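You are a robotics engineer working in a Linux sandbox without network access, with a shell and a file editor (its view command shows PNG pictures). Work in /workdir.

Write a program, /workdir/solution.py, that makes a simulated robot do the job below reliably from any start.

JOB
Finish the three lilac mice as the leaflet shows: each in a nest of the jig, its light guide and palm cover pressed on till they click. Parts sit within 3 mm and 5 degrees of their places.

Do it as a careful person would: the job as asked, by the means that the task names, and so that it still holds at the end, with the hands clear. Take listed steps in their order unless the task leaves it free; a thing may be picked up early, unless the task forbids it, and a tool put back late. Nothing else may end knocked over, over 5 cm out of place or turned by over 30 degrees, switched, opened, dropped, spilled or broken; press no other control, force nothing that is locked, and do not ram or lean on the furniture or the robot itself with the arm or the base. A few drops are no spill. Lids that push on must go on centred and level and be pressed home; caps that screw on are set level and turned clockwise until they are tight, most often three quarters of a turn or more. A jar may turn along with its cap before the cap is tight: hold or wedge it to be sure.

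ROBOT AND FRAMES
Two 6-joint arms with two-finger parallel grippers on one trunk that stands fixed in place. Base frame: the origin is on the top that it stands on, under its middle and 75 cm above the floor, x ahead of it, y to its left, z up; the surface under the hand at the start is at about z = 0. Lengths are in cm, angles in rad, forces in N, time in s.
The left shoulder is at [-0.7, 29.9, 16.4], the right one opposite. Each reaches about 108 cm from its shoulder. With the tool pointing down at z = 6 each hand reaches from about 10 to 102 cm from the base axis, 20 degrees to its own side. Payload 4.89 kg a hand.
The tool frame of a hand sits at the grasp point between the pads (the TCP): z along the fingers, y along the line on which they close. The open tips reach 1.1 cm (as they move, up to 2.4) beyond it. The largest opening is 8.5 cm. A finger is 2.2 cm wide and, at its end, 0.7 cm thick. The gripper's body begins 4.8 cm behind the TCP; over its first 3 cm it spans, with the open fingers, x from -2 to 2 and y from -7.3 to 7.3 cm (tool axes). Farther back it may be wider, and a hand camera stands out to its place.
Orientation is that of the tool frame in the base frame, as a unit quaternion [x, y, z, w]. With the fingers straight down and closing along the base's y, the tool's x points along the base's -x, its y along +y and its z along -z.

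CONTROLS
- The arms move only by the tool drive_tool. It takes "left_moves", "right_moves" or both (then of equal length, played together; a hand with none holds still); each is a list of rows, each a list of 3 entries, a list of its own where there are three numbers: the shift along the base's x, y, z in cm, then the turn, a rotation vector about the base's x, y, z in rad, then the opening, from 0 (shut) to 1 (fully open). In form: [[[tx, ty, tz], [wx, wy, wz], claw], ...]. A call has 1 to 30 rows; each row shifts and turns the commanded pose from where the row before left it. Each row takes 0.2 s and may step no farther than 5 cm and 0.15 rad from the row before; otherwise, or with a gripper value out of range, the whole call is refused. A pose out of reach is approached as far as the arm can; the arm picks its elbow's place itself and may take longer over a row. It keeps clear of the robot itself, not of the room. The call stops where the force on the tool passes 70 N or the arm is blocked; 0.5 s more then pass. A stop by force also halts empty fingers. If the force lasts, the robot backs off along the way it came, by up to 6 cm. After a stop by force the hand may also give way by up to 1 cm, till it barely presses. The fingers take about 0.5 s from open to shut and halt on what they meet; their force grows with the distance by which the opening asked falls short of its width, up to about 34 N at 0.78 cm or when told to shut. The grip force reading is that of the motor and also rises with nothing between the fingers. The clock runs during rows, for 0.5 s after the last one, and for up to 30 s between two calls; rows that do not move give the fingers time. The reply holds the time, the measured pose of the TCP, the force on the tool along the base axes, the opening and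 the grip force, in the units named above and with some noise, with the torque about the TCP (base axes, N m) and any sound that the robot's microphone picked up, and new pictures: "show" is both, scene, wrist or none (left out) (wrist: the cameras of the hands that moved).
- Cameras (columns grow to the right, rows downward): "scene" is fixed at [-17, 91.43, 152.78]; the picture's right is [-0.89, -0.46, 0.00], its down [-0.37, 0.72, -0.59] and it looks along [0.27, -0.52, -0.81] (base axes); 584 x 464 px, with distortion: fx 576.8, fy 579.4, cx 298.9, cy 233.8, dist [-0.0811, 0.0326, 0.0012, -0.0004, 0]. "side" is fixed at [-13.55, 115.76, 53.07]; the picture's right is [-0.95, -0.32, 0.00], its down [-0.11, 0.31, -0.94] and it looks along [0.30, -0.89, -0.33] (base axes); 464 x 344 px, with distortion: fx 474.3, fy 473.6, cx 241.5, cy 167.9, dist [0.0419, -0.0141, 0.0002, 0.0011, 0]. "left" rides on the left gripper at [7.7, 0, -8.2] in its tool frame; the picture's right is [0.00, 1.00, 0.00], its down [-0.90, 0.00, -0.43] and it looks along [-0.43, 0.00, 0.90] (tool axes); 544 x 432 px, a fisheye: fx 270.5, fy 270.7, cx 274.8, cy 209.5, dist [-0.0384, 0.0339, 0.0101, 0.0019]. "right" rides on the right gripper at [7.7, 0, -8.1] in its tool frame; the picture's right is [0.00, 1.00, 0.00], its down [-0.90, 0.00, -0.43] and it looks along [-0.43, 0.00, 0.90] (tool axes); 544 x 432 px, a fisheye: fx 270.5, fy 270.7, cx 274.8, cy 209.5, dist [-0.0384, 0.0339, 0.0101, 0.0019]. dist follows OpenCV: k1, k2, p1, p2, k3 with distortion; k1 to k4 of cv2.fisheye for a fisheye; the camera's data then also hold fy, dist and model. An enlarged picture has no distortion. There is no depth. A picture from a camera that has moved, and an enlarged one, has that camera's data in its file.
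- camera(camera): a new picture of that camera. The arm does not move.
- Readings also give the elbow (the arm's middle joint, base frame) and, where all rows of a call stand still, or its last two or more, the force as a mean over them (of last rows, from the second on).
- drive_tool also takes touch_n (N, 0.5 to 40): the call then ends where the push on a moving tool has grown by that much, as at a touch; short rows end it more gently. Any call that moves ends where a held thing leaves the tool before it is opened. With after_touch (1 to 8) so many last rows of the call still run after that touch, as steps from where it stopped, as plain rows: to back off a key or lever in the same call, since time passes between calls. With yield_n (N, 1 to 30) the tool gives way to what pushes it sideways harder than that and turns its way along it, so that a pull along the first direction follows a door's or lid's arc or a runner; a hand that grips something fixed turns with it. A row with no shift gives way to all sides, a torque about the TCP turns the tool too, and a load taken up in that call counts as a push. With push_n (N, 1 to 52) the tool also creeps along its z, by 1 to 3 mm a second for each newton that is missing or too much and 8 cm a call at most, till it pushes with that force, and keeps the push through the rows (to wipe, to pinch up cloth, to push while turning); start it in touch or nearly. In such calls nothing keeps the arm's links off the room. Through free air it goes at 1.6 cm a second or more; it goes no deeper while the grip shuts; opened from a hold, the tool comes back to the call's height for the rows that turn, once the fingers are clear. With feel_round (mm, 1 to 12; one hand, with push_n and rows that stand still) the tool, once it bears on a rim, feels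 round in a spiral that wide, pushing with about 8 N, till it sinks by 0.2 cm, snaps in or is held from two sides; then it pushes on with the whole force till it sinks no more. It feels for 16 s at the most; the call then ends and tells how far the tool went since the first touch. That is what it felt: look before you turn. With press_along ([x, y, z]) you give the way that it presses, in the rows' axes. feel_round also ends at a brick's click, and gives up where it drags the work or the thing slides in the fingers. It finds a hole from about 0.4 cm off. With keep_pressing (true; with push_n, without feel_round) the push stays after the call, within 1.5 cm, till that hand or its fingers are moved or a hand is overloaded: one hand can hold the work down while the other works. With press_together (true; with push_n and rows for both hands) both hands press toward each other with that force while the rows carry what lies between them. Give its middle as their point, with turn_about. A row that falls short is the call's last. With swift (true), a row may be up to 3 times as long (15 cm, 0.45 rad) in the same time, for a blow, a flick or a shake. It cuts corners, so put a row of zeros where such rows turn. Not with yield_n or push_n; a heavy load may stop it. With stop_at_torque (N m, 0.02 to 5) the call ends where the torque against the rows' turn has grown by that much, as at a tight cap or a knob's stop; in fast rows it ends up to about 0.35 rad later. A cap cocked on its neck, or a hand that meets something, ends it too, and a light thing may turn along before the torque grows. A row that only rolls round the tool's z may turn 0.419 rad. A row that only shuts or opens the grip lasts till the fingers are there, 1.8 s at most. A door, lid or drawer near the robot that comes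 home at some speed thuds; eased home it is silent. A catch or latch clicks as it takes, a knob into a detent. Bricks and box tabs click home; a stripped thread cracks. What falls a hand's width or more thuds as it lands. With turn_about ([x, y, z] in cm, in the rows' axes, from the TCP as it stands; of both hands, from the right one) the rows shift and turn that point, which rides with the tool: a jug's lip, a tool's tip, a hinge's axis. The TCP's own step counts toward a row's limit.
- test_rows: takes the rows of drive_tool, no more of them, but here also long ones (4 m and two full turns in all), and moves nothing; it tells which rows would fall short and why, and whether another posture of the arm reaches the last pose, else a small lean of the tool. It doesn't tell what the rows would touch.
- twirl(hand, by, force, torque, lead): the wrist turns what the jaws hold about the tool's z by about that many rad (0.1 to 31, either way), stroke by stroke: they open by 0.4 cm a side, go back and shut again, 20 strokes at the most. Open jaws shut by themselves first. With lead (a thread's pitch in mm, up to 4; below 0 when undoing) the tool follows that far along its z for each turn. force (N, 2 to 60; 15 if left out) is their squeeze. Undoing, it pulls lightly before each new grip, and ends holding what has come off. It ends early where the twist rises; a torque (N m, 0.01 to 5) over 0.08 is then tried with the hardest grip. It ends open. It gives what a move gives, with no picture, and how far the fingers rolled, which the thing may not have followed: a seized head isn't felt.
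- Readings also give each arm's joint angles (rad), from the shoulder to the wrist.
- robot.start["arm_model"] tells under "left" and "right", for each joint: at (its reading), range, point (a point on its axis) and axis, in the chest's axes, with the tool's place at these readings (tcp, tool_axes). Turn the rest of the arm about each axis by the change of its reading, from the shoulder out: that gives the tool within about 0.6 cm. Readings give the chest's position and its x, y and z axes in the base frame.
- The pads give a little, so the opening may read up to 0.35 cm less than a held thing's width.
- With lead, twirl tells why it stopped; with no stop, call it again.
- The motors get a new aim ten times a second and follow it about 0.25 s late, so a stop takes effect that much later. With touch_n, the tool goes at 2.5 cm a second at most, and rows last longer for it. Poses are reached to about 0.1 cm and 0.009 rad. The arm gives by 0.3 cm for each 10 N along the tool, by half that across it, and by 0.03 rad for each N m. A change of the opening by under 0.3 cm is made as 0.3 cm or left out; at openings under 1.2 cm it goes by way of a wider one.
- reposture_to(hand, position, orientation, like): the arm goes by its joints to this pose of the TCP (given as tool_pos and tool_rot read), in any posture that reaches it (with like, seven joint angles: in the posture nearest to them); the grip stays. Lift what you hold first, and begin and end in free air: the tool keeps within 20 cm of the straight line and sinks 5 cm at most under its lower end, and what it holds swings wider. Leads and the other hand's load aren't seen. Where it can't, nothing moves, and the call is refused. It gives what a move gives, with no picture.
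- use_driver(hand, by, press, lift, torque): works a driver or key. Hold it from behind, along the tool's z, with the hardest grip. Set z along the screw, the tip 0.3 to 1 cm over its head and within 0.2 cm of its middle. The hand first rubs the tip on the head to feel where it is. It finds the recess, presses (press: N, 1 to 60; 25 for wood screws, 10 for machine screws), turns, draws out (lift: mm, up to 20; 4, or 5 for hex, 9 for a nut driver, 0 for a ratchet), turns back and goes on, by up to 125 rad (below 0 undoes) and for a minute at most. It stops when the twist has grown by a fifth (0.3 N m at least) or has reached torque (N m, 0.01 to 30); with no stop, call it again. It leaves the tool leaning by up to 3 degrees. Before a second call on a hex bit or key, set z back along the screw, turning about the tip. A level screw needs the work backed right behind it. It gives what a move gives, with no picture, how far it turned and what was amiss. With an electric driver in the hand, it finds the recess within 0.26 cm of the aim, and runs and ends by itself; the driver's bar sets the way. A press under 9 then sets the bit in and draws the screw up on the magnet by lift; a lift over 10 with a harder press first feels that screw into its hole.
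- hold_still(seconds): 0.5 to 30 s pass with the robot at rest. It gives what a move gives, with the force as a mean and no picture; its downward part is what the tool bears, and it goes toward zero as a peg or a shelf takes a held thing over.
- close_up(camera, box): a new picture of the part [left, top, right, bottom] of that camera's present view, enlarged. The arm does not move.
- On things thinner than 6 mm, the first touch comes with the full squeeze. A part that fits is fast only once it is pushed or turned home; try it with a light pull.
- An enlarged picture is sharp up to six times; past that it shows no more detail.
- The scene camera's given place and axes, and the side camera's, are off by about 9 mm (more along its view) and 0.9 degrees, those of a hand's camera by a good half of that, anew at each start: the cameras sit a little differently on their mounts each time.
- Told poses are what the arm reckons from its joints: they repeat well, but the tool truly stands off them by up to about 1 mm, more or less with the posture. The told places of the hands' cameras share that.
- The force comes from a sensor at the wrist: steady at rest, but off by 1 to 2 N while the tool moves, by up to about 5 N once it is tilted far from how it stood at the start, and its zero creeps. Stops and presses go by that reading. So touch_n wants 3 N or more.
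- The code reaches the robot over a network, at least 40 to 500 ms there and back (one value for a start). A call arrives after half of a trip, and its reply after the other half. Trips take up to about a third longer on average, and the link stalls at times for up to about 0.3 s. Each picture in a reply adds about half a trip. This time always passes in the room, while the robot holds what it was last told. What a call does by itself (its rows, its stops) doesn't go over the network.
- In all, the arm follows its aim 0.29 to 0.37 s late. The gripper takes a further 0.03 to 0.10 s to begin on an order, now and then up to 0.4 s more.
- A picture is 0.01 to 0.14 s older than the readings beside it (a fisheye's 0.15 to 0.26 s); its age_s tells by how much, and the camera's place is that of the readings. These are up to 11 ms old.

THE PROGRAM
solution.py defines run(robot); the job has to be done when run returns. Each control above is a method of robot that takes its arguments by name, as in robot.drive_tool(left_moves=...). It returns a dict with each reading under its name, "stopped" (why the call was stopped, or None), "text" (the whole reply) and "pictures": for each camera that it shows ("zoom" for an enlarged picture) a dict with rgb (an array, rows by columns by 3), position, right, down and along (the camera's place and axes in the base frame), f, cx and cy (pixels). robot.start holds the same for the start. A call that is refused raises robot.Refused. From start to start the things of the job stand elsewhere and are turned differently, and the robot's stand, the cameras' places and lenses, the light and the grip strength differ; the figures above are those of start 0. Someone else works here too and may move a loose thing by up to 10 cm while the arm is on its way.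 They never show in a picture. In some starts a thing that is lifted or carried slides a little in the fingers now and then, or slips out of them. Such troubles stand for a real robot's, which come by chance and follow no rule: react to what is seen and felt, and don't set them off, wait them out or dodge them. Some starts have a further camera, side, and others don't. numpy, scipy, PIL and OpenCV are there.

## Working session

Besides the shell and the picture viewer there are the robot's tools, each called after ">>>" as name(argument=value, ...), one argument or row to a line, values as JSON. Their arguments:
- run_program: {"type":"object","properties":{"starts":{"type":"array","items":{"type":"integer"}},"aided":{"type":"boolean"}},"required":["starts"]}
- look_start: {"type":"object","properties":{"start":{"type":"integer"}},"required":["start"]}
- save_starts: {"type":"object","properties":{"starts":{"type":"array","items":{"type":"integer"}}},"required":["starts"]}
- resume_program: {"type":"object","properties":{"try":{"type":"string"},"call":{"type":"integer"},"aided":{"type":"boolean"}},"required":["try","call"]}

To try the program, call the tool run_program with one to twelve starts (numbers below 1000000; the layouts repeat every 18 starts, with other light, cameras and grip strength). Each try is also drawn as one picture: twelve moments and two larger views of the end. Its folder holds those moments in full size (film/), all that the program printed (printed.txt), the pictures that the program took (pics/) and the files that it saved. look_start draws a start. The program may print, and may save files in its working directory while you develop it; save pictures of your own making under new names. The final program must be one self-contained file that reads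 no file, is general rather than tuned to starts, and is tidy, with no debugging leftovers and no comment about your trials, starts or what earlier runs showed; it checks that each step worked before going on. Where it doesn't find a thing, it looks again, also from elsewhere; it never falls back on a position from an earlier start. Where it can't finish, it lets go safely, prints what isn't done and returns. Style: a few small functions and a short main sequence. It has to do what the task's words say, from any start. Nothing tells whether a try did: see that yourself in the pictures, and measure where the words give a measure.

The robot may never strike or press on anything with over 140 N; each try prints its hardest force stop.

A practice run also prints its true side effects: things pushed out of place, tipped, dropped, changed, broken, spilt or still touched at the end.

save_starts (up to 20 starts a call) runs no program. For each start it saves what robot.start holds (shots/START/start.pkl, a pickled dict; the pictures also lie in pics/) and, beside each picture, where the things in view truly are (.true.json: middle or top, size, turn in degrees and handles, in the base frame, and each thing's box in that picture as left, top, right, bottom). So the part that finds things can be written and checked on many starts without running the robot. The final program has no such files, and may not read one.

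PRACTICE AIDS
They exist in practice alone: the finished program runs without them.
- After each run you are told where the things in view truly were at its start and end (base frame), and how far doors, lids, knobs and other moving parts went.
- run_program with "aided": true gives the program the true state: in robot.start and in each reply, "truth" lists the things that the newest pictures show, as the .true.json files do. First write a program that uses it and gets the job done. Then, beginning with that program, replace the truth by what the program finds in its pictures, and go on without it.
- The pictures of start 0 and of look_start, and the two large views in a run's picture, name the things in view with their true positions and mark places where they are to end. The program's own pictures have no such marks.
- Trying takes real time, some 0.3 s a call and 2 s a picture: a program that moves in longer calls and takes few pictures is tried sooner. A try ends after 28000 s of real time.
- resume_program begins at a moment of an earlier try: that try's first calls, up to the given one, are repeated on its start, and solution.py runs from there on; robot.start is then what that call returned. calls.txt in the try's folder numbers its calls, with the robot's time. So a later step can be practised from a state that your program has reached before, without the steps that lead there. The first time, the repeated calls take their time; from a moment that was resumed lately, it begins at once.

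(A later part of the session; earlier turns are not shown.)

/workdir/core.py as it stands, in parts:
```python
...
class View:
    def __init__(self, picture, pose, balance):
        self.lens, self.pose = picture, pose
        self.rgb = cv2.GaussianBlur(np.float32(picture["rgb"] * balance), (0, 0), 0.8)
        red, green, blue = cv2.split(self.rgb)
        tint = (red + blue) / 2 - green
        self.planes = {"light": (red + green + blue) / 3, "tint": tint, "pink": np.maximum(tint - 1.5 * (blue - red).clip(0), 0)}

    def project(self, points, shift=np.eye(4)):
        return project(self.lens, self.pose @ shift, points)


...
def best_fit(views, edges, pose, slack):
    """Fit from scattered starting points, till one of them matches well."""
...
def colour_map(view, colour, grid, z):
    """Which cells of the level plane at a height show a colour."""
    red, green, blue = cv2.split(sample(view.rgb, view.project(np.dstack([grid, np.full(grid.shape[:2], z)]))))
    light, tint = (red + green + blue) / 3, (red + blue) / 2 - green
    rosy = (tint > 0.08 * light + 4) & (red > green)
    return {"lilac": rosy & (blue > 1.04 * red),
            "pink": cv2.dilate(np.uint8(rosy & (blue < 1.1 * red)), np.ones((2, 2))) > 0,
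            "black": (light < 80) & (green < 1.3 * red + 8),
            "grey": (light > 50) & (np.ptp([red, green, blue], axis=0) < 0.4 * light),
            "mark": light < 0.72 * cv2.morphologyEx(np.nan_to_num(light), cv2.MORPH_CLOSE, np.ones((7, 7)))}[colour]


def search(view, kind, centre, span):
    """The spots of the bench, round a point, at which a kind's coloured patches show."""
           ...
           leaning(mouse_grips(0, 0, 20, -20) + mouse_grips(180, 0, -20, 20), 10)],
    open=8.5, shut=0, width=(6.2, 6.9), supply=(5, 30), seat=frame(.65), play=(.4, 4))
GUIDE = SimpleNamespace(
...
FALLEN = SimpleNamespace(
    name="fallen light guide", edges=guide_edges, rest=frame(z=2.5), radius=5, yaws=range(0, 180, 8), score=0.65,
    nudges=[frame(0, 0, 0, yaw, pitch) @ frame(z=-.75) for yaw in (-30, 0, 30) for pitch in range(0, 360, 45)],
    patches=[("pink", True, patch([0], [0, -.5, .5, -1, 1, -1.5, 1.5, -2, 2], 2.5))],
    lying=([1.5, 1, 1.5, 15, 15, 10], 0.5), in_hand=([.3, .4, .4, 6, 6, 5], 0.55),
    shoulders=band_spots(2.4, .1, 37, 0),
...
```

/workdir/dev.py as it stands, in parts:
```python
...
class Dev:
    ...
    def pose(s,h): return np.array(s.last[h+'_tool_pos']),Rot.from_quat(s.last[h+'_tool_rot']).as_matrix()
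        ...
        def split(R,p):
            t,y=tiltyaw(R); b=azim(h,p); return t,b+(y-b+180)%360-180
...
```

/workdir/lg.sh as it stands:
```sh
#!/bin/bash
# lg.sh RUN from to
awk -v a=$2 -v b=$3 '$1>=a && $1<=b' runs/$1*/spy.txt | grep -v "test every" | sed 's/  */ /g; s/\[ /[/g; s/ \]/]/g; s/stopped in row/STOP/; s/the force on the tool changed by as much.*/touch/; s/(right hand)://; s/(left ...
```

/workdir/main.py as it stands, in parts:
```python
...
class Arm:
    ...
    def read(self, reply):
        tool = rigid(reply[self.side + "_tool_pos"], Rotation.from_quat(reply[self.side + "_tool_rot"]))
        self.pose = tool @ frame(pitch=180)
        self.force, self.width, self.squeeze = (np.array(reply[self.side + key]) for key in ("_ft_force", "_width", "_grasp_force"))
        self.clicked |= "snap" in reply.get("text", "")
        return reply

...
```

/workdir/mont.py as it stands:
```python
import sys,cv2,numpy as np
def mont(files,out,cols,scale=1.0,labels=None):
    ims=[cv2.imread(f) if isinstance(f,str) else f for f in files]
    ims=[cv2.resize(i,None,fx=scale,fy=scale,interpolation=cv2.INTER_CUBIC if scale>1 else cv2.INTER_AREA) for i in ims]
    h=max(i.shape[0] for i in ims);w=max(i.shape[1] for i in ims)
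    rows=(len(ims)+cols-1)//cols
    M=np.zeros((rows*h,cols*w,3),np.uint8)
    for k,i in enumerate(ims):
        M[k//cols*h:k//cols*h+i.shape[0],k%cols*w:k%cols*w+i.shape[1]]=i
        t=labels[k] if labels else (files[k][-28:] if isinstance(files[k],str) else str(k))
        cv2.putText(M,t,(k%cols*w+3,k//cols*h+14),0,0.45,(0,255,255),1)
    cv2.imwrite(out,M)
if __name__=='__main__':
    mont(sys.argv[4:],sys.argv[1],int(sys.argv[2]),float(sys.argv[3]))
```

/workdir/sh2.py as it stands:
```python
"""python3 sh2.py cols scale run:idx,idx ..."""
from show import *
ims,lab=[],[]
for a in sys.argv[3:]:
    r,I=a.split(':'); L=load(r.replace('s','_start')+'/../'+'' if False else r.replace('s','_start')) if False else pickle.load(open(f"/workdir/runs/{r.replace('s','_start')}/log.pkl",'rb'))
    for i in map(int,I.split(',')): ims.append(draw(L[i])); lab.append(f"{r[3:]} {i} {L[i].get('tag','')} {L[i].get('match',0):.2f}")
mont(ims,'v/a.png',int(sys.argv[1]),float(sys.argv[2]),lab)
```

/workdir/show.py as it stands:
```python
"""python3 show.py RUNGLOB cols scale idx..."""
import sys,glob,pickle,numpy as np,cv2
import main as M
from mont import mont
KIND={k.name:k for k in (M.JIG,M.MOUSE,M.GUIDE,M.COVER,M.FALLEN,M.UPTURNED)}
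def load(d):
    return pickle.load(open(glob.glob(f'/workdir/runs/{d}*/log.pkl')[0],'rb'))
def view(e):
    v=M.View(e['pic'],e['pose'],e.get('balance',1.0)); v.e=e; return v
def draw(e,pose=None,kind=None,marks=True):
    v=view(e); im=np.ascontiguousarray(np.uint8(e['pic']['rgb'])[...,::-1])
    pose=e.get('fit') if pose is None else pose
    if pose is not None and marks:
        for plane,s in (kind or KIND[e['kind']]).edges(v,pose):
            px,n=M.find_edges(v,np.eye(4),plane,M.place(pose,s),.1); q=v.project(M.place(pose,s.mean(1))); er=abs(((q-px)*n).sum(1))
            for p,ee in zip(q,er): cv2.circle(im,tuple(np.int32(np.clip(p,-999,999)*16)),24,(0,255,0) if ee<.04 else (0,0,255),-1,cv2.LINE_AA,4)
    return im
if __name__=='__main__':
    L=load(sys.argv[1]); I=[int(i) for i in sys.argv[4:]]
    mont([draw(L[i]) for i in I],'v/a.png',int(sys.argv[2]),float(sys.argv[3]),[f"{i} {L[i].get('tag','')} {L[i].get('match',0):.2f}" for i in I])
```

```bash
cd /workdir; n=$(grep -m1 "ITEM palm" runs/041_start313/spy.txt | cut -d' ' -f1); ./lg.sh 041_start313 $n 3000 165 | grep -E " [RM] |PRINT|STOP|ITEM" | cut -c1-150 | tail -n +1 | awk '{print}' | head -70
```

```text
718 M seated r mouse #195 m=0.91 at [32.75 5.06 1.02 0.1] d [0.09 0.02 -0.04 -0.01 -0.06 -0.05] err [0.05 0.07 0.02] 0.1 tilt 0
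718 ITEM palm cover -10
723 R r palm c #197 m=[1.] at [40.7 -38.48 1.53 8.11 -8.99 0.08] [40.6, -38.5, 1.6] 9
727 M pick_up r cover #198 m=1.00 at [40.7 -38.51 1.58 7.98] d [0.01 -0.04 0.04 -0.13 0.12 -0.12] err [0.1 -0.01 -0.02] -0.0 tilt 9
730 M pick_up r cover #199 m=1.00 at [40.69 -38.53 1.55 7.99] d [-0.02 -0.02 -0.02 0.01 0.1 -0.02] err [0.09 -0.03 -0.05] -0.0 tilt 9
736 M check_hold r cover #200 m=0.91 at [36.62 -14.94 5.88 0.6] d [-0.02 0.01 -0.01 0.26 -0.01 -0.26] err [0.02 0.06 -0.02] -0.4 tilt 0
737 M seated r mouse #201 m=0.95 at [32.58 -14.99 0.99 0.09] d [-0.11 -0.04 -0.05 -0.01 -0.21 -0.] err [-0.02 0. -0.01] 0.1 tilt 0
747 M seated r mouse #202 m=0.88 at [32.66 -14.97 1.04 -0.19] d [-0.03 -0.02 -0.01 -0.29 -0.62 0.31] err [0.04 0.02 0.04] -0.2 tilt 0
748 M seated r cover #203 m=0.99 at [36.54 -15.02 3.54 -0.12] d [0.03 -0.02 0.03 0.07 0.36 -0.25] err [0.04 0.08 -0.06] -0.1 tilt 0
759 M seated r mouse #204 m=0.88 at [32.67 -15.02 1.02 -0.15] d [-0.02 -0.06 -0.02 -0.26 -0.56 0.21] err [0.05 -0.03 0.02] -0.2 tilt 0
759 ITEM palm cover 0
764 R r palm c #206 m=[1.] at [32.87 -37.19 1.61 0.98 -9.03 0.04] [32.9, -37.2, 1.6] 9
768 M pick_up r cover #207 m=1.00 at [32.89 -37.24 1.56 0.95] d [0.02 -0.05 -0.05 -0.03 0.17 -0.1] err [-0.01 -0.04 -0.04] -0.1 tilt 9
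771 M pick_up r cover #208 m=1.00 at [32.88 -37.24 1.57 1.] d [-0.01 -0.01 0.01 0.05 0.12 0.05] err [-0.02 -0.04 -0.03] -0.0 tilt 9
776 PRINT Trying again: the right arm did not arrive: INJECTED palm cover.
785 R r palm c #210 m=[0.97 0.62] at [36.56 -14.94 3.21 -0.25 -0.33 -0.01] [36.5, -15.0, 3.4] 0
786 R r upturn #211 m=[0.77 0.97] at [26.23 -28.72 1.46 -165.03 20.64 174.01] [26.2, -28.8, 1.5] 160
790 M pick_up r cover #212 m=1.00 at [26.23 -28.76 1.48 -165.23] d [-0. -0.04 -0.03 0.1 -0.75 0.04] err [0.03 0.04 -0.02] 177.8 tilt 160
793 M pick_up r cover #213 m=1.00 at [26.22 -28.78 1.46 -165.16] d [0.02 -0.01 0.01 -0.04 0.25 0.2] err [0.02 0.02 -0.04] 177.8 tilt 160
814 M pick_up l cover #214 m=0.97 at [39.9 25.82 0.98 -137.63] d [0.3 -0.09 0.11 2.4 0.13 -4.65] err [-0.1 0.02 -0.02] 177.4 tilt 156
817 M pick_up l cover #215 m=0.85 at [39.84 25.8 0.96 -138.95] d [0.06 0.03 -0. 1.17 -0.4 0.81] err [-0.16 0. -0.04] 176.0 tilt 156
828 l 8 {'touch_n': 5} t 2089.5 p [41.7, 24.38, 3.69] F [-1.4, 1.1, 0.7] w 6.12 g 11.9 the left wrist leant on something, up to 17 N STOP 7  touch
836 R l palm c #217 m=[0.98] at [41.76 24.45 1.11 138.39 -9.18 0.14] [41.8, 24.4, 1.2] 9
840 M pick_up l cover #218 m=0.98 at [41.78 24.41 1.09 138.33] d [-0.04 0.02 -0.02 -0.06 0.3 -0.01] err [-0.02 0.01 -0.11] 0.3 tilt 9
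843 M pick_up l cover #219 m=0.98 at [41.76 24.4 1.07 138.4] d [0.01 0.01 -0.02 0.07 0.71 -0.06] err [-0.04 0. -0.13] 0.4 tilt 9
851 M check_hold l cover #220 m=0.70 at [36.42 -4.93 5.64 -0.17] d [-0.05 0. -0.12 -0.14 1.18 0.07] err [0.02 0.07 -0.16] -0.2 tilt 0
852 M seated l mouse #221 m=0.38 NONE at [32.22 -4.78 1.64 7.39] d [-0.41 0.15 0.67 7.29 -10.94 -5.42] err [-0.76 0.35 0.6] 6.4 tilt 0
860 M seated l mouse #222 m=0.86 at [32.62 -4.94 0.93 0.82] d [-0.01 -0.01 -0.04 0.71 0.46 0.01] err [-0.06 0.06 -0.07] -0.2 tilt 0
861 M seated l cover #223 m=0.91 at [36.47 -4.91 3.56 1.13] d [-0.05 -0.03 0.23 0.31 -1.4 1.14] err [-0.03 0.09 -0.04] 1.1 tilt 0
873 M seated l mouse #224 m=0.88 at [32.73 -4.95 0.94 0.69] d [0.11 -0.02 -0.03 0.59 -0.31 -0.09] err [0.02 0.05 -0.06] -0.3 tilt 0
873 ITEM palm cover 10
879 R l palm c #226 m=[1.] at [23.57 -37.08 1.4 4.39 -9.04 0.25] [23.5, -37.1, 1.6] 9
885 M pick_up l cover #227 m=0.98 at [23.53 -37.08 1.48 4.36] d [-0.02 0.01 0.09 -0.04 0.43 -0.2] err [0.03 0.02 -0.12] 0.4 tilt 9
888 M pick_up l cover #228 m=0.98 at [23.62 -37.08 1.47 4.26] d [0.09 -0.01 -0.03 -0.09 0.66 -0.08] err [0.12 0.02 -0.13] 0.3 tilt 9
895 PRINT Trying again: the left arm did not arrive: INJECTED palm cover.
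903 M find l cover #229 m=0.47 NONE at [36.24 5.05 3.2 0.02] d [-0.25 -0.03 -0.21 -0.08 -4.96 -0.31] err [-0.36 10.05 -0.2] -1.0 tilt 0
908 R l palm c #231 m=[0.2 0.19] NONE at [30.49 -3.35 2.19 -55.75 -19.92 1.15] [36.6, -5.0, 3.4] 0
909 R l palm c #232 m=[0.71 0.55] at [36.92 -5.06 1.9 1.16 -2.31 -4.3] [36.6, -5.0, 3.4] 0
910 R l upturn #233 m=[0.27 0.5] NONE at [34.49 -8.66 0.77 -45.14 36.24 -156.72] [34.1, -9.0, 3.8] 37
911 R l upturn #234 m=[0.23 0.25] NONE at [31.22 -12.4 1.25 -162.64 24.92 -177.58] [34.1, -9.0, 3.8] 37
912 R l palm c #235 m=[0.9 0.58] at [36.63 -15.18 2.77 -0.07 -0.57 -1.6] [36.5, -15.0, 3.4] 0
916 R l palm c #237 m=[0.63 0.45] NONE at [36.93 -4.55 1.79 0.74 -2.52 -5.4] [36.6, -5.0, 3.4] 0
917 R l palm c #238 m=[0.37 0.24] NONE at [34.19 -7.92 2.19 -36.76 -19.53 4.24] [34.1, -9.0, 3.8] 37
918 R l palm c #239 m=[0.99 0.61] at [36.54 -14.98 3.08 -0.18 -0.16 0.12] [36.5, -15.0, 3.4] 0
922 R l upturn #241 m=[0.24 0.25] NONE at [31.43 -4.22 2.21 -174.42 29.05 179.06] [36.6, -5.0, 3.4] 0
923 R l upturn #242 m=[0.17 0.3] NONE at [31. 6.46 1.97 85.42 24.99 -176.01] [36.6, -5.0, 3.4] 0
924 R l palm c #243 m=[0.73 0.45] at [36.85 -5.48 2.12 1.5 -1.37 -2.4] [36.6, -5.0, 3.4] 0
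925 R l upturn #244 m=[0.21 0.27] NONE at [29.01 -14.65 1.74 112.63 13.37 159.66] [36.5, -15.0, 3.4] 0
926 R l palm c #245 m=[0.89 0.48] at [36.69 -15.56 2.49 0.05 -0.49 -1.82] [36.5, -15.0, 3.4] 0
930 R l palm c #247 m=[0.66 0.47] NONE at [36.74 -4.56 2.6 0.18 -1.14 0.] [36.6, -5.0, 3.4] 0
931 R l upturn #248 m=[0.21 0.31] NONE at [33.19 -7.68 1.55 -85.4 23.88 177.26] [34.1, -9.0, 3.8] 37
932 R l palm c #249 m=[0.98 0.62] at [36.54 -14.91 3.18 -0.27 -0.32 0.01] [36.5, -15.0, 3.4] 0
936 R l upturn #251 m=[0.16 0.21] NONE at [30.36 6.71 1.59 55.68 21.9 175.76] [36.6, -5.0, 3.4] 0
937 R l upturn #252 m=[0.19 0.31] NONE at [31.45 -4.81 2.44 -173.22 19.72 -173.72] [34.1, -9.0, 3.8] 37
938 R l palm c #253 m=[0.78 0.45] at [36.87 -5.95 2.04 1.97 -1.24 -1.63] [36.6, -5.0, 3.4] 0
942 M pick_up l cover #254 m=0.74 at [36.63 -4.9 3.22 0.49] d [-0.18 1.02 1.22 -1.46 0.62 1.47] err [0.03 0.1 -0.18] -0.5 tilt 0
944 l 17 {'touch_n': 6} t 2385.9 p [35.88, -4.95, 6.19] F [-0.5, 0.6, 0.9] w 7.52 g 0.1 STOP 9  touch
945 M pick_up l cover #255 m=0.74 at [36.62 -4.86 3.3 0.82] d [-0.01 0.04 0.08 0.33 0.41 0.09] err [0.02 0.04 -0.1] -0.2 tilt 0
945 PRINT Trying again: the palm cover is not between the fingers.
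954 R l palm c #257 m=[0.66 0.43] NONE at [36.93 -4.54 1.78 1.07 -2.37 -4.88] [36.6, -4.9, 3.4] 0
955 R l upturn #258 m=[0.24 0.34] NONE at [34.92 -7.43 1.47 -14.26 21.78 -178.36] [34.3, -8.9, 3.7] 35
956 R l palm c #259 m=[0.99 0.61] at [36.55 -15. 3.07 -0.16 -0.22 0.12] [36.5, -15.0, 3.4] 0
960 R l palm c #261 m=[0.72 0.46] at [36.88 -5.04 1.93 1.4 -2.16 -3.09] [36.6, -4.9, 3.4] 0
961 R l upturn #262 m=[0.26 0.46] NONE at [34.8 -8.46 0.64 -38.3 30.52 -157.47] [34.3, -8.9, 3.7] 35
962 R l upturn #263 m=[0.15 0.18] NONE at [29.57 -2.85 1.19 -20.97 19.68 175.73] [36.6, -4.9, 3.4] 0
963 R l palm c #264 m=[0.91 0.6] at [36.59 -15.13 2.85 -0.08 -0.24 -1.47] [36.5, -15.0, 3.4] 0
964 R l upturn #265 m=[0.23 0.25] NONE at [30.87 -13.52 2.38 82.09 28.76 -178.13] [34.3, -8.9, 3.7] 35
968 R l palm c #267 m=[0.57 0.28] NONE at [37. -4.16 1.57 -5.38 -2.28 -0.76] [36.6, -4.9, 3.4] 0
969 R l upturn #268 m=[0.24 0.36] NONE at [33.41 -7.62 1.6 -85.17 22.59 176.18] [34.3, -8.9, 3.7] 35
970 R l palm c #269 m=[0.98 0.51] at [36.54 -14.9 3.13 -0.29 -0.2 -0.] [36.5, -15.0, 3.4] 0
```

```bash
cd /workdir; cat > t15.py <<'EOF'
"""table of drops: where they landed, and how many attempts the item took"""
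import glob,re,pickle,numpy as np,sys
np.set_printoptions(suppress=True,precision=1)
for d in sorted(sum([glob.glob(f'runs/{a}*') for a in sys.argv[1:]],[])):
    T=open(d+'/spy.txt').read().split('\n'); m=[re.search(r"CAL right \[.*?\] \[(.*?)\]",l) for l in T]; m=[x for x in m if x]
    if not m: continue
    jig=np.array(m[0][1].split(),float)[:2]; L=pickle.load(open(d+'/log.pkl','rb'))
    items=[i for i,l in enumerate(T) if ' ITEM ' in l]+[len(T)]
    for a,b in zip(items,items[1:]):
        P=[l for l in T[a:b] if 'PRINT' in l]
        if not P: continue
        n=int(P[0].split()[0]); name=' '.join(T[a].split()[2:]); key={'mou':'lilac mouse','lig':'guide','pal':'cover'}[name[:3]]
        before=next((e['truth'] for e in L if e['n']>int(T[a].split()[0]) and e['truth']),None); s=''
        for e in L:
            if e['n']>n and e['truth'] and before and e['hand'][2,3]>30:
                old=[np.array(t['centre']) for t in before if key in t['name'] and 'size' in t]
                c=[t for t in e['truth'] if key in t['name'] and 'size' in t and min([np.linalg.norm(t['centre']-o) for o in old]+[9])>.5]
                if c: s=f"{np.array(c[0]['centre'])-(*jig,0)} t{c[0]['tilt']}"
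                break
        print(d[5:8],d[-3:],name.replace('light ','').replace('palm ',''),'INJ' if 'INJ' in P[0] else P[0].split(': ')[-1][-18:],s,len(P),'FAIL' if any('FAILED' in p or 'Stopped' in p for p in P) else '')
EOF
python3 t15.py 041 032 040
```

```text
032 200 mouse 0 INJ [ 9.  47.3  1.9] t0 1 
032 200 cover 10 INJ [ -8.7 -18.7   1.7] t22 1 
032 201 mouse -10 INJ [-6.7 34.7  1.9] t0 1 
032 201 guide -10 INJ [ -3.5 -17.1   0.7] t64 5 
032 201 guide 0 INJ [ 9.  -4.2  1.2] t90 9 FAIL
032 201 guide 10 t guide was found.  9 FAIL
032 202 mouse 10  the measured one. [-23.3   4.    1.9] t0 1 
032 202 guide 0 INJ [-12.  -13.5   0.2] t90 3 
032 202 cover 0 INJ [-13.3  -0.9   1. ] t156 9 FAIL
032 202 cover 10 r has slipped out.  1 
032 203 mouse 10  the measured one. [-2.  15.2  3.4] t14 2 
032 203 guide -10 e has slipped out. [ 6.  -8.8  2.2] t98 9 FAIL
032 203 cover -10  cover lies askew.  9 FAIL
032 204 mouse -10 INJ [-11.6  17.7   2.7] t145 9 FAIL
032 205 mouse 0 INJ [ 0.1 25.4  1.9] t0 1 
032 205 mouse 10 INJ [-0.7 19.8  2.5] t7 1 
032 205 guide 0 e has slipped out. [ 1.8 -0.1  3.8] t0 1 
032 205 guide 10 e has slipped out. [ 1.6 10.   3.8] t0 1 
032 205 cover -10 INJ [ -8.6 -38.1   1.4] t143 1 
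032 205 cover 0 INJ [ -4.5 -17.9   1.9] t1 1 
032 205 cover 10 m cover was found.  9 FAIL
032 206 guide -10 e has slipped out. [  5.9 -12.9   1.7] t97 9 FAIL
032 206 cover -10 INJ [  6.4 -35.    1.4] t156 1 
032 206 cover 10 m cover was found.  9 FAIL
032 207 mouse 10  the measured one. [-8.9 15.4  3.1] t10 1 
032 207 guide -10 e has slipped out. [  0.9 -10.2   5. ] t102 4 
032 207 guide 0 INJ [-9.6 -5.   1.1] t84 9 FAIL
032 207 guide 10 INJ [-12.1  -6.4   0.5] t87 6 
032 207 cover 0 INJ [ -3.2 -31.5   1.4] t156 9 FAIL
040 300 mouse 0  the measured one.  1 
040 304 guide 0  the measured one.  13 FAIL
040 306 mouse 0  the measured one.  1 
040 306 mouse 10  the measured one.  1 
040 306 guide 0  the measured one.  1 
040 306 guide 10 t guide was found.  13 FAIL
040 307 mouse -10  the measured one.  1 
041 312 guide -10 INJ [ -5.5 -20.4   0.6] t90 1 
041 312 guide 0 INJ [-13.7  -7.3   0.2] t90 1 
041 312 guide 10 INJ [-10.  -14.8   0.2] t90 13 FAIL
041 312 cover 0 INJ [-12.2  -1.4   1. ] t156 1 
041 313 guide -10 INJ [ -4.8 -21.6   0.6] t90 2 
041 313 guide 0 INJ [-11.7  -6.5   0.2] t90 1 
041 313 guide 10 t guide was found.  7 
041 313 cover 0 INJ [ -5.8 -23.9   1.5] t160 1 
041 313 cover 10 INJ [ 2.1 -4.   3.8] t37 13 FAIL
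041 314 guide -10 INJ  13 FAIL
041 314 guide 0 e has slipped out. [ 1.6 -0.   3.8] t0 1 
041 314 guide 10 INJ [ -1.7 -23.2   0.9] t72 2 
041 314 cover -10  cover lies askew. [ -8.2 -14.    2. ] t156 13 FAIL
041 315 guide -10 INJ [ -3.2 -23.6   0.6] t90 1 
041 315 guide 0 INJ [-6.7 -0.9  1.2] t90 4 
041 315 guide 10 INJ [-8.6  5.5  1.2] t90 1 
041 315 cover -10 INJ [  4.6 -10.    3.4] t0 1 
041 315 cover 0 INJ [-22.5  -2.7   1. ] t156 1 
041 315 cover 10 INJ [-13.6   6.2   1. ] t156 1 
041 316 mouse 0 e was not gripped.  2 
041 316 guide -10 e has slipped out. [  6.7 -10.2   2.1] t94 3 
041 316 guide 0 e has slipped out. [ 3.8 -4.1  1.2] t90 2 
041 316 guide 10 INJ [-2.2  9.3  4.2] t69 3 
041 316 cover -10 INJ [ -3.5 -28.9   1.6] t9 1 
041 316 cover 10 INJ [  7.  -33.6   2.9] t90 13 FAIL
041 317 guide -10 e has slipped out. [  9.9 -10.3   1.3] t89 13 FAIL
041 317 guide 0 INJ [ -5.2 -20.6   1.4] t4 1 
041 317 guide 10 INJ [ -8.9 -17.1   0.5] t85 2 
041 317 cover -10 INJ [ -2.9 -26.1   2. ] t20 1 
041 317 cover 0 INJ [ -4.9 -22.8   1.9] t9 1 
041 318 guide 0 INJ [-8.4 -2.4  1.2] t90 1 
041 318 guide 10 e has slipped out. [6.6 7.2 1.2] t90 4 
041 318 cover -10 INJ [-13.8 -25.6   1.1] t151 1 
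041 319 guide -10 e has slipped out. [  1.8 -10.4   2.2] t0 13 FAIL
041 319 guide 0 INJ [  1.7 -23.    1.6] t0 1 
041 319 guide 10 INJ [  3.8 -12.1   1.2] t90 3 
041 319 cover -10 e it was expected. [  1.9 -10.    2.2] t9 13 FAIL
041 320 guide -10 e has slipped out. [  5.6 -10.9   2.2] t98 4 
041 320 guide 0 e has slipped out. [14.7 -4.5  0.2] t90 1 
041 320 guide 10 INJ [-4.7  4.3  1.2] t90 4 
041 320 cover 0 r has slipped out. [4.4 0.  3.4] t0 1 
041 320 cover 10 INJ [ -4.1 -32.5   1.6] t9 1 
```

```bash
cd /workdir; ./lg.sh 041_start316 75 200 170 | grep -E " [RM] |PRINT|STOP|ITEM" | head -24; python3 sh2.py 2 1.0 041s319:28,29
```

```text
78 l 9 {'touch_n': 5} t 157.8 p [39.59, -19.96, 3.64] F [0.7, -0.4, 0.9] w 6.56 g 40.2 STOP 7  touch
81 M seated l mouse #20 m=1.00 at [37.7 -20. 0.93 0.2] d [0. -0.02 -0.05 0.08 -0.16 -0.02] err [-0.01 0. -0.07] 0.2 tilt 0
81 ITEM mouse 0
86 R l mouse #22 m=[0.97] at [21.78 36.2 0.12 -133.21 -0.03 -0.13] [21.8, 36.2, 1.9] 0
143 M pick_up r mouse #23 m=0.96 at [21.81 36.1 -0.07 -133.43] d [0.05 0.09 -0.19 -0.22 0.03 0.14] err [0.01 -0.1 -0.07] -0.4 tilt 0
146 M pick_up r mouse #24 m=0.88 at [21.83 36.1 -0.12 -133.48] d [-0.01 0.01 -0.05 -0.06 0.06 0.08] err [0.03 -0.09 -0.12] -0.5 tilt 0
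149 PRINT Trying again: the mouse was not gripped.
159 R r mouse #26 m=[0.97] at [21.86 36.26 -0.01 -135.47 -0.06 -0.05] [21.7, 36.4, 1.9] 0
```

View /workdir/v/a.png

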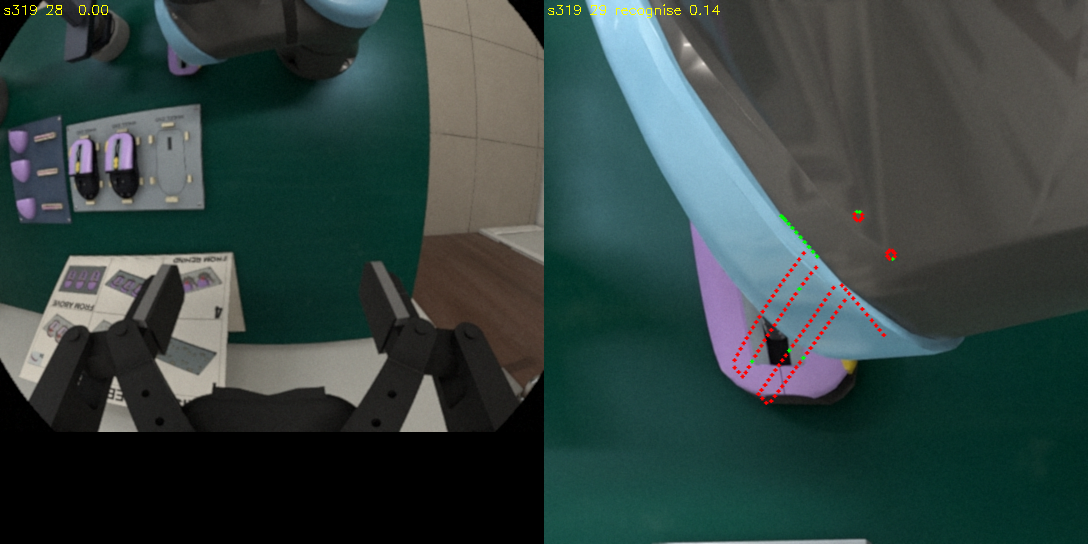

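```bash
cd /workdir; ./lg.sh 041_start316 143 260 150 | grep -vE "test" | grep -E " [RM] |PRINT|STOP|ITEM|w [0-7]" | sed 's/head pan.*//' | head -30
```

```text
143 M pick_up r mouse #23 m=0.96 at [21.81 36.1 -0.07 -133.43] d [0.05 0.09 -0.19 -0.22 0.03 0.14] err [0.01 -0.1 -0.07] -0.4 tilt 0
146 M pick_up r mouse #24 m=0.88 at [21.83 36.1 -0.12 -133.48] d [-0.01 0.01 -0.05 -0.06 0.06 0.08] err [0.03 -0.09 -0.12] -0.5 tilt 0
149 r 4 t 246.2 p [20.78, 34.58, 2.77] F [0.4, 0.6, -0.1] w 6.16 g 40.4 
149 PRINT Trying again: the mouse was not gripped.
150 r 4 t 247.8 p [20.78, 34.58, 2.77] F [0.2, 0.0, 0.7] w 6.16 g 40.4 
151 r 4 t 249.5 p [20.78, 34.58, 2.77] F [0.4, 0.4, -0.1] w 7.16 g 0.1 
152 r 5 t 251.3 p [21.4, 34.0, 7.65] F [0.0, 1.4, -1.5] w 7.16 g 0.1 
153 r 4 t 252.9 p [21.39, 33.99, 10.56] F [0.9, 1.3, -0.5] w 7.16 g 0.0 
159 R r mouse #26 m=[0.97] at [21.86 36.26 -0.01 -135.47 -0.06 -0.05] [21.7, 36.4, 1.9] 0
246 M pick_up r mouse #27 m=0.98 at [21.81 36.27 -0.06 -135.51] d [0.03 -0.04 -0.05 -0.03 -0.01 -0.] err [0.12 -0.13 -0.06] -0.5 tilt 0
249 M pick_up r mouse #28 m=0.91 at [21.81 36.25 -0.1 -135.55] d [0.02 0.01 -0.04 -0.05 0.11 -0.12] err [0.11 -0.15 -0.1] -0.6 tilt 0
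251 r 4 t 356.5 p [20.8, 34.8, 3.05] F [-0.7, -2.1, 5.0] w 5.72 g 40.5 
251 PRINT Trying again: the mouse was not gripped.
252 r 4 t 358.0 p [20.8, 34.8, 3.05] F [-0.6, -1.8, 5.1] w 5.72 g 40.5 
253 r 4 t 360.2 p [20.8, 34.8, 3.04] F [-0.3, 0.3, -0.6] w 6.72 g 0.0 
254 r 5 t 362.0 p [22.57, 35.39, 7.51] F [-0.1, 0.4, -0.9] w 6.72 g 0.0 
255 r 4 t 363.5 p [22.56, 35.41, 10.5] F [0.2, 0.7, -0.6] w 6.72 g 0.1 
```

```bash
cd /workdir; n=$(grep "ITEM light guide 10" runs/041_start312/spy.txt | cut -d' ' -f1); ./lg.sh 041_start312 $n $((n+130)) 150 | grep -E " [RIP] |PRINT|STOP|ITEM|w [01]\.[0-9]* g [1-9]" | sed 's/head pan.*//' | head -24; echo;  n=$(grep "ITEM light guide -10" runs/041_start317/spy.txt | cut -d' ' -f1); m=$(grep "ITEM light guide 0" runs/041_start317/spy.txt | cut -d' ' -f1); ./lg.sh 041_start317 $n $m 130 | grep -E " [I] |PRINT" | sed 's/head pan.*//; s/PRINT Trying again://'
```

```text
350 ITEM light guide 10
355 R r light #72 m=[0.45] NONE at [39.43 -19.43 1.56 0.21 0.09 0.04] [38.7, -20.0, 3.8] 0
356 R r light #73 m=[0.99] at [28.85 -33.76 1.49 -0.02 -0.91 -0.01] [28.8, -33.8, 1.6] 0
361 r 4 t 809.2 p [28.7, -33.7, 11.52] F [0.0, -0.3, 0.8] w 0.0 g 29.1 
362 r 5 t 811.2 p [28.75, -33.7, 6.02] F [-1.1, 0.7, 1.1] w 0.0 g 28.7 
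363 r 20 {'touch_n': 3} t 814.4 p [28.78, -33.7, 5.13] F [-0.7, 0.4, 1.7] w 0.0 g 25.9 STOP 12  touch
364 r 4 t 816.1 p [28.77, -33.68, 6.13] F [-0.5, 0.0, 0.7] w 0.0 g 29.4 
369 r 4 t 825.0 p [28.77, -33.7, 4.72] F [-0.4, 0.0, 1.2] w 0.36 g 31.3 
370 r 5 t 827.0 p [28.76, -33.65, 10.49] F [-0.4, 0.0, 0.2] w 0.36 g 31.3 
372 r 3 t 831.8 p [32.0, -13.42, 11.57] F [-0.7, -0.2, 0.6] w 0.0 g 28.9 
372 PRINT Trying again: the right arm did not arrive: INJECTED light guide.
373 r 4 t 833.6 p [31.99, -13.42, 11.57] F [-0.6, -0.2, 0.9] w 0.0 g 28.9 
374 r 4 t 835.3 p [32.0, -13.42, 11.57] F [-0.9, 0.0, 0.7] w 0.0 g 28.4 
375 r 5 t 837.3 p [32.0, -13.42, 16.63] F [-0.4, 0.3, 1.0] w 0.0 g 29.2 
376 r 4 t 839.1 p [32.0, -13.42, 16.63] F [-0.5, -0.1, 1.3] w 0.0 g 29.0 
381 R r fallen #77 m=[0.2 0.54] at [39.14 -19.54 3.43 3.09 -15.11 47.1] [38.7, -20.0, 3.8] 0
382 R r fallen #78 m=[0.47 0.59] at [39.48 -10.03 1.74 179.77 22.19 174.3] [38.6, -10.1, 3.8] 0
383 R r fallen #79 m=[0.47 0.57] at [39.57 -10.08 1.48 179.82 22.29 175.91] [38.6, -10.1, 3.8] 0
384 R r fallen #80 m=[0.47 0.61] at [39.1 -9.99 2.39 179.8 31.54 174.06] [38.6, -10.1, 3.8] 0
385 R r light #81 m=[0.35 0.3] NONE at [36.8 -23.31 1.63 87.47 -0.02 -0.03] [38.7, -20.0, 3.8] 0
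386 R r fallen #82 m=[0.46 0.58] at [39.18 -19.87 3.29 179.42 20.32 156.25] [38.7, -20.0, 3.8] 0
387 R r fallen #83 m=[0.46 0.57] at [39.82 -20.83 1.05 0.71 -10.77 -4.02] [38.7, -20.0, 3.8] 0
388 P room -1.63 level 1.02 open 1.3 sh False hem True hand [40.1 -24.21 4.55 -66.53]
394 I #85 m=0.64 at [38.8 -20.02 3.76] up 0.06 err [0.1 -0.02 -0.04] 0

161  the light guide has slipped out.
181 I #44 m=0.96 at [47. -20.38 1.31] up 0.94 err [-0. -0.08 0.01] 89
191  the light guide has to be laid flat first.
221 I #49 m=0.28 at [9.45 15.96 -0.43] up 0.99 err [0.25 0.06 -0.63] 90
229  the light guide had to be slid out first.
249 I #56 m=0.20 at [9.24 15.59 1.18] up 0.81 err [0.04 -0.31 0.98] 90
258  the fallen light guide was not gripped.
275 I #61 m=0.37 at [9.31 15.95 0.01] up 0.97 err [0.11 0.05 -0.19] 90
286  the light guide has to be laid flat first.
305 I #66 m=0.41 at [10.44 14. -0.04] up 1.00 err [0.14 0. -0.24] 90
339  the light guide is not where it was expected.
359 I #74 m=0.41 at [11.06 13.82 1.35] up 0.23 err [-0.04 -0.28 0.15] 0
370  the light guide has to be laid flat first.
389 I #79 m=0.32 at [11.31 16.67 -0.43] up 0.23 err [0.31 -0.03 -1.63] 0
407  the light guide had to be slid out first.
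424 I #84 m=0.35 at [9.77 16.84 -0.13] up 1.00 err [0.07 0.14 -0.33] 90
431  the light guide had to be slid out first.
447 I #89 m=0.45 at [9.68 16.86 0.1] up 1.00 err [0.08 0.06 -0.1] 90
459  the fallen light guide is not where it was expected.
478 I #95 m=0.29 at [12.55 16.2 -1.3] up 0.88 err [0.15 0.3 -1.5] 90
485  the light guide had to be slid out first.
512 I #106 m=0.26 at [12.62 15.4 0.45] up 0.43 err [0.42 -0.3 0.25] 90
519  the fingers find no room beside the light guide.
523 PRINT FAILED light guide -10
```

```bash
cd /workdir; python3 sh2.py 4 0.62 041s317:47,48,49,50,55,56,57,61; grep -h " I #" runs/041_start31[2358]/spy.txt runs/041_start320/spy.txt | sed 's/  */ /g' | awk '{print $4,$6,$7,$8,$9}' | tr '\n' ';' | cut -c1-1500
```

```text
m=0.98 [ 31.51 -30.39 0.61];m=0.82 [ 23.37 -17.18 0.2;m=0.64 [ 38.8 -20.02 3.76];m=0.65 [ 38.78 -20. 3.77];m=0.40 [ 38.65 -21.29 5.33];m=0.38 [ 38.84 -20.48 3.21];m=0.62 [ 38.79 -20.01 3.73];m=0.38 [ 38.76 -20. 4.33];m=0.67 [ 38.79 -20.03 3.79];m=0.56 [38.62 -9.71 4.14] up;m=0.98 [ 27.01 -24.81 0.22];m=0.98 [ 26.98 -24.53 0.19];m=0.98 [ 26.88 -24.59 0.2;m=0.36 [ 31.86 -27.19 2.82];m=0.87 [ 20.32 -11.36 0.22];m=0.38 [33.54 -3.6 5.46] up;m=0.18 [31.01 -3.43 2.27] up;m=0.54 [33.77 -4.91 3.84] up;m=0.44 [33.7 -5.85 4.87] up;m=0.98 [ 27.2 -26.52 0.69];m=0.80 [28.6 1.03 1.2 ];m=0.86 [26.57 0.18 1.18] up;m=0.94 [ 33.79 -33.56 0.65];m=0.82 [ 30.36 -10.91 1.07];m=0.94 [ 28.58 -11.81 1.09];m=0.85 [25.71 26.19 0.13] up;m=0.72 [12.5 15.87 0.14] up;m=0.92 [28.44 -4.44 1.28] up;m=0.91 [ 28.72 -12.35 1.09];m=0.89 [43.79 -2.81 1.22] up;m=0.95 [45.66 -4.14 1.2 ];m=0.43 [12.49 12.18 0.02] up;m=0.45 [10.48 14.09 0.1 ];m=0.94 [ 37.59 -15.9 2.32];m=0.88 [ 38.1 -17.13 1.89];m=0.98 [ 40.33 -17.45 1.33];m=0.52 [13.62 11.61 0.25] up;m=0.59 [46.65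 -9.5 0.3 ];m=0.10 [29.47 6.67 5.05] up;m=0.13 [29.57 6.4 2.36] up;m=0.17 [29.58 6.3 3.44] up;m=0.91 [27.28 -0.68 1.19] up;
```

View /workdir/v/a.png

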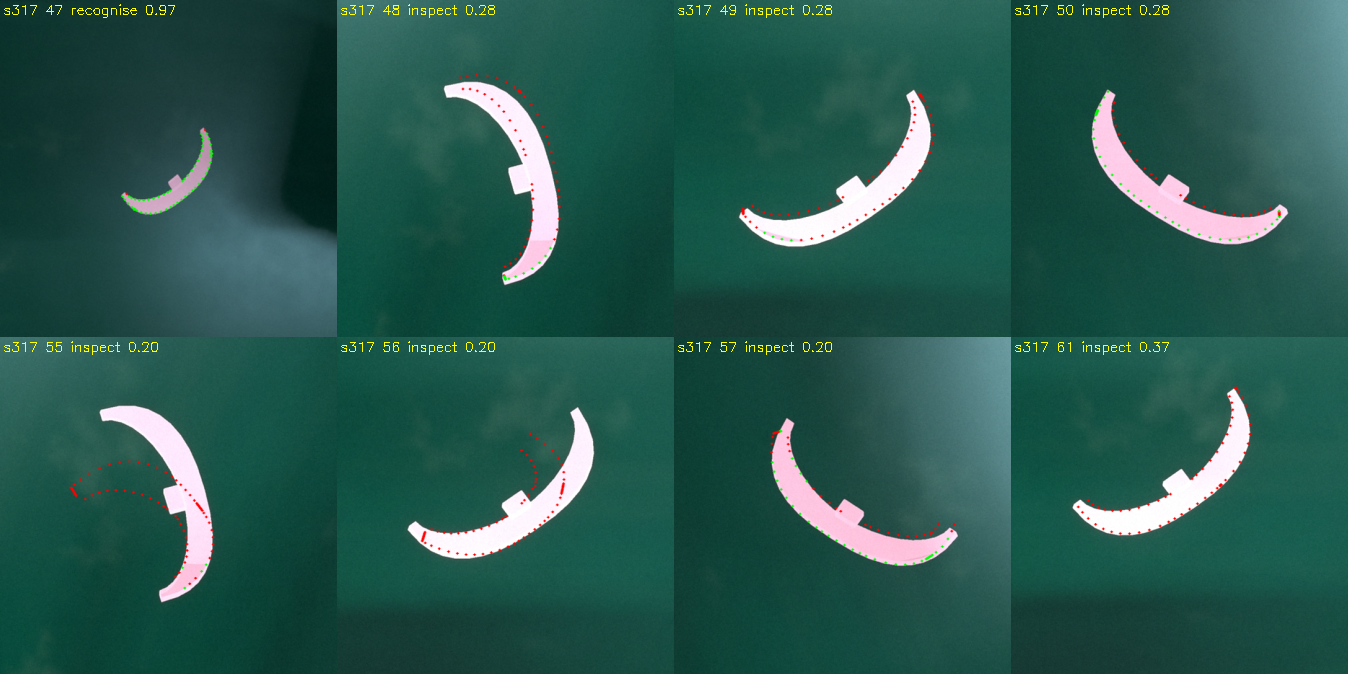

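```bash
cd /workdir; python3 - <<'EOF'
s=open('core.py').read()
old='''        self.planes = {"light": (red + green + blue) / 3, "tint": tint, "pink": np.maximum(tint - 1.5 * (blue - red).clip(0), 0)}

    def project(self, points, shift=np.eye(4)):
        return project(self.lens, self.pose @ shift, points)
'''
new='''        pink = tint - np.clip(1.5 * (blue - red), 0, tint.clip(0))
        self.planes = {"light": (red + green + blue) / 3, "tint": tint, "pink": pink}

    def project(self, points, shift=np.eye(4)):
        return project(self.lens, self.pose @ shift, points)

    def blank_out(self, points):
        cv2.fillConvexPoly(self.rgb, cv2.convexHull(np.int32(self.project(points).round())), (0, 255, 0))
'''
assert old in s
s=s.replace(old,new).replace('< 0.4 * light)','< 0.45 * light)').replace('width=(6.2, 6.9)','width=(6, 6.9)')
open('core.py','w').write(s)
EOF
cat core.py arm.py steps.py > main.py
cat > t16.py <<'EOF'
"""refit the logged inspections"""
from show import *
from main import *
import glob
from multiprocessing import Pool
np.set_printoptions(suppress=True,precision=1,linewidth=200)
def one(r):
    L=load(r); out=[]; i=0
    while i<len(L):
        e=L[i]
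        if e.get('tag')=='inspect':
            b=best_fit([view(x) for x in L[i:i+3]],guide_edges,e['guess'],FALLEN.lying[0])
            T=[t for t in e['truth'] if 'guide' in t['name'] and 'size' in t]; t=min(T,key=lambda t:norm(b.pose[:3,3]-t['centre']))
            if t['tilt']>5 or norm(b.pose[:3,3]-t['centre'])>3: out.append(f"{r[-3:]}#{i} {e['match']:.2f}>{b.match:.2f} e{norm(e['fit'][:3,3]-t['centre']):.1f}>{norm(b.pose[:3,3]-t['centre']):.1f}")
            i+=2
        i+=1
    return '; '.join(out)
for s in Pool(2).map(one,[f'041_start{n}' for n in (312,313,315,316,317,318,320)]): print(s)
EOF
time python3 t16.py
```

```text
312#42 0.98>0.98 e0.0>0.0; 312#61 0.82>0.84 e0.1>0.1; 312#141 0.98>0.95 e0.0>0.0; 312#146 0.98>0.95 e0.1>0.1; 312#151 0.98>0.96 e0.0>0.0
313#69 0.87>0.91 e0.1>0.1; 313#112 0.18>0.23 e3.5>3.2; 313#171 0.98>0.86 e0.1>0.1; 313#180 0.80>0.80 e0.0>0.0; 313#185 0.86>0.88 e0.1>0.1
315#49 0.94>0.94 e0.1>0.1; 315#70 0.82>0.82 e0.1>0.1; 315#75 0.94>0.94 e0.1>0.1; 315#80 0.85>0.93 e0.1>0.1; 315#86 0.72>0.96 e0.1>0.1; 315#109 0.92>0.92 e0.1>0.1
316#55 0.99>0.99 e0.1>0.1; 316#62 0.96>0.94 e0.1>0.1; 316#67 0.96>0.94 e0.1>0.1; 316#84 0.88>0.87 e0.0>0.0; 316#89 0.95>0.95 e0.1>0.1; 316#107 0.91>0.90 e0.1>0.1; 316#116 0.99>0.99 e0.1>0.1; 316#121 0.89>0.97 e0.1>0.1
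317#43 0.96>0.94 e0.1>0.1; 317#48 0.28>0.80 e0.7>0.1; 317#55 0.20>0.77 e1.0>0.2; 317#60 0.37>0.76 e0.2>0.2; 317#65 0.41>0.78 e0.3>0.1; 317#83 0.35>0.84 e0.4>0.1; 317#88 0.45>0.79 e0.1>0.1; 317#94 0.29>0.74 e1.5>0.1; 317#105 0.26>0.67 e0.6>0.1; 317#128 0.99>1.00 e0.1>0.1; 317#135 0.49>0.73 e0.2>0.1
318#54 0.91>0.93 e0.1>0.1; 318#73 0.89>0.89 e0.1>0.1; 318#78 0.95>0.95 e0.2>0.2; 318#83 0.43>0.86 e0.2>0.1; 318#88 0.45>0.85 e0.2>0.2
320#44 0.94>0.94 e0.1>0.1; 320#50 0.88>0.90 e0.1>0.1; 320#56 0.98>0.95 e0.2>0.2; 320#61 0.52>0.85 e0.1>0.2; 320#85 0.59>0.89 e0.1>0.1; 320#104 0.10>0.16 e8.6>6.8; 320#111 0.13>0.20 e7.5>11.4; 320#119 0.17>0.23 e7.7>7.6; 320#131 0.91>0.91 e0.0>0.0
real	1m44.158s
user	2m39.731s
sys	0m2.402s
```

```bash
cd /workdir; n=$(grep "ITEM light guide 10" runs/041_start320/spy.txt | cut -d' ' -f1); ./lg.sh 041_start320 $n $((n+160)) 130 | grep -E " [RI] |PRINT" | sed 's/head pan.*//; s/PRINT Trying again://' | head -30
```

```text
457 R r light #96 m=[0.46] NONE at [34.15 -13.9 1.57 -2.64 -0.53 0.02] [33.6, -14.8, 3.8] 0
458 R r light #97 m=[0.89] at [23.84 -28.67 1.46 0.15 0.98 -0.06] [23.8, -28.8, 1.6] 0
483  the left arm did not arrive: INJECTED light guide.
495 R l fallen #102 m=[0.23 0.28] NONE at [29.47 6.61 1.79 91.87 2.65 2.65] [27.3, -0.7, 1.2] 90
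496 R l fallen #103 m=[0.45 0.54] at [29.89 6.54 4.71 -88.89 -1.54 -1.21] [27.3, -0.7, 1.2] 90
503 I #105 m=0.10 at [29.47 6.67 5.05] up 0.14 err [2.17 7.37 3.85] 90
511  the fallen light guide was not gripped.
524 R l light #109 m=[0.25 0.19] NONE at [25.12 1.07 1.62 162.43 0.09 0.05] [27.3, -0.7, 1.2] 90
525 R l fallen #110 m=[0.53 0.55] at [29.87 6.56 2.8 -88.71 3.34 -179.6] [27.3, -0.7, 1.2] 90
532 I #112 m=0.13 at [29.57 6.4 2.36] up 0.30 err [2.27 7.1 1.16] 90
540  the light guide had to be slid out first.
550 R l fallen #115 m=[0.16 0.46] NONE at [27.38 4.68 1.74 132.29 59.85 -57.7] [27.3, -0.7, 1.2] 90
551 R l fallen #116 m=[0.15 0.38] NONE at [27.43 5.43 1.92 103.65 -55.69 -108.09] [27.3, -0.7, 1.2] 90
552 R l fallen #117 m=[0.23 0.32] NONE at [29.32 5.97 2.53 -156.91 -88.8 69.13] [27.3, -0.7, 1.2] 90
553 R l fallen #118 m=[0.49 0.55] at [29.93 6.5 3.86 91.01 0.53 3.39] [27.3, -0.7, 1.2] 90
560 I #120 m=0.17 at [29.58 6.3 3.44] up 0.31 err [2.28 7. 2.24] 90
569  the fallen light guide was not gripped.
582 R l light #124 m=[0.27 0.24] NONE at [27.24 2.45 1.63 5.61 -0.06 -0.03] [27.3, -0.7, 1.2] 90
583 R l fallen #125 m=[0.14 0.36] NONE at [27.24 5.12 2.26 115.8 -35.17 -103.7] [27.3, -0.7, 1.2] 90
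584 R l fallen #126 m=[0.39 0.42] NONE at [28.99 5.92 2.25 -65.87 -88.12 -8.07] [27.3, -0.7, 1.2] 90
585 R l light #127 m=[0.21 0.18] NONE at [29.29 6.34 1.58 100.81 -0.01 0.02] [27.3, -0.7, 1.2] 90
586 R l fallen #128 m=[0.26 0.38] NONE at [30.26 6.79 2.39 -96.03 -12.65 -154.81] [27.3, -0.7, 1.2] 90
587 R l light #129 m=[0.2 0.19] NONE at [30.41 1.98 1.62 -91.32 0.03 0.02] [27.3, -0.7, 1.2] 90
588 R l fallen #130 m=[0.24 0.99] at [27.36 -0.62 1.2 -12.3 -85.93 -76.02] [27.3, -0.7, 1.2] 90
595 I #132 m=0.91 at [27.28 -0.68 1.19] up 1.00 err [-0.02 0.02 -0.01] 90
```

```bash
cd /workdir; python3 sh2.py 3 0.75 041s320:101,103,105
```

```text
(no output)
```

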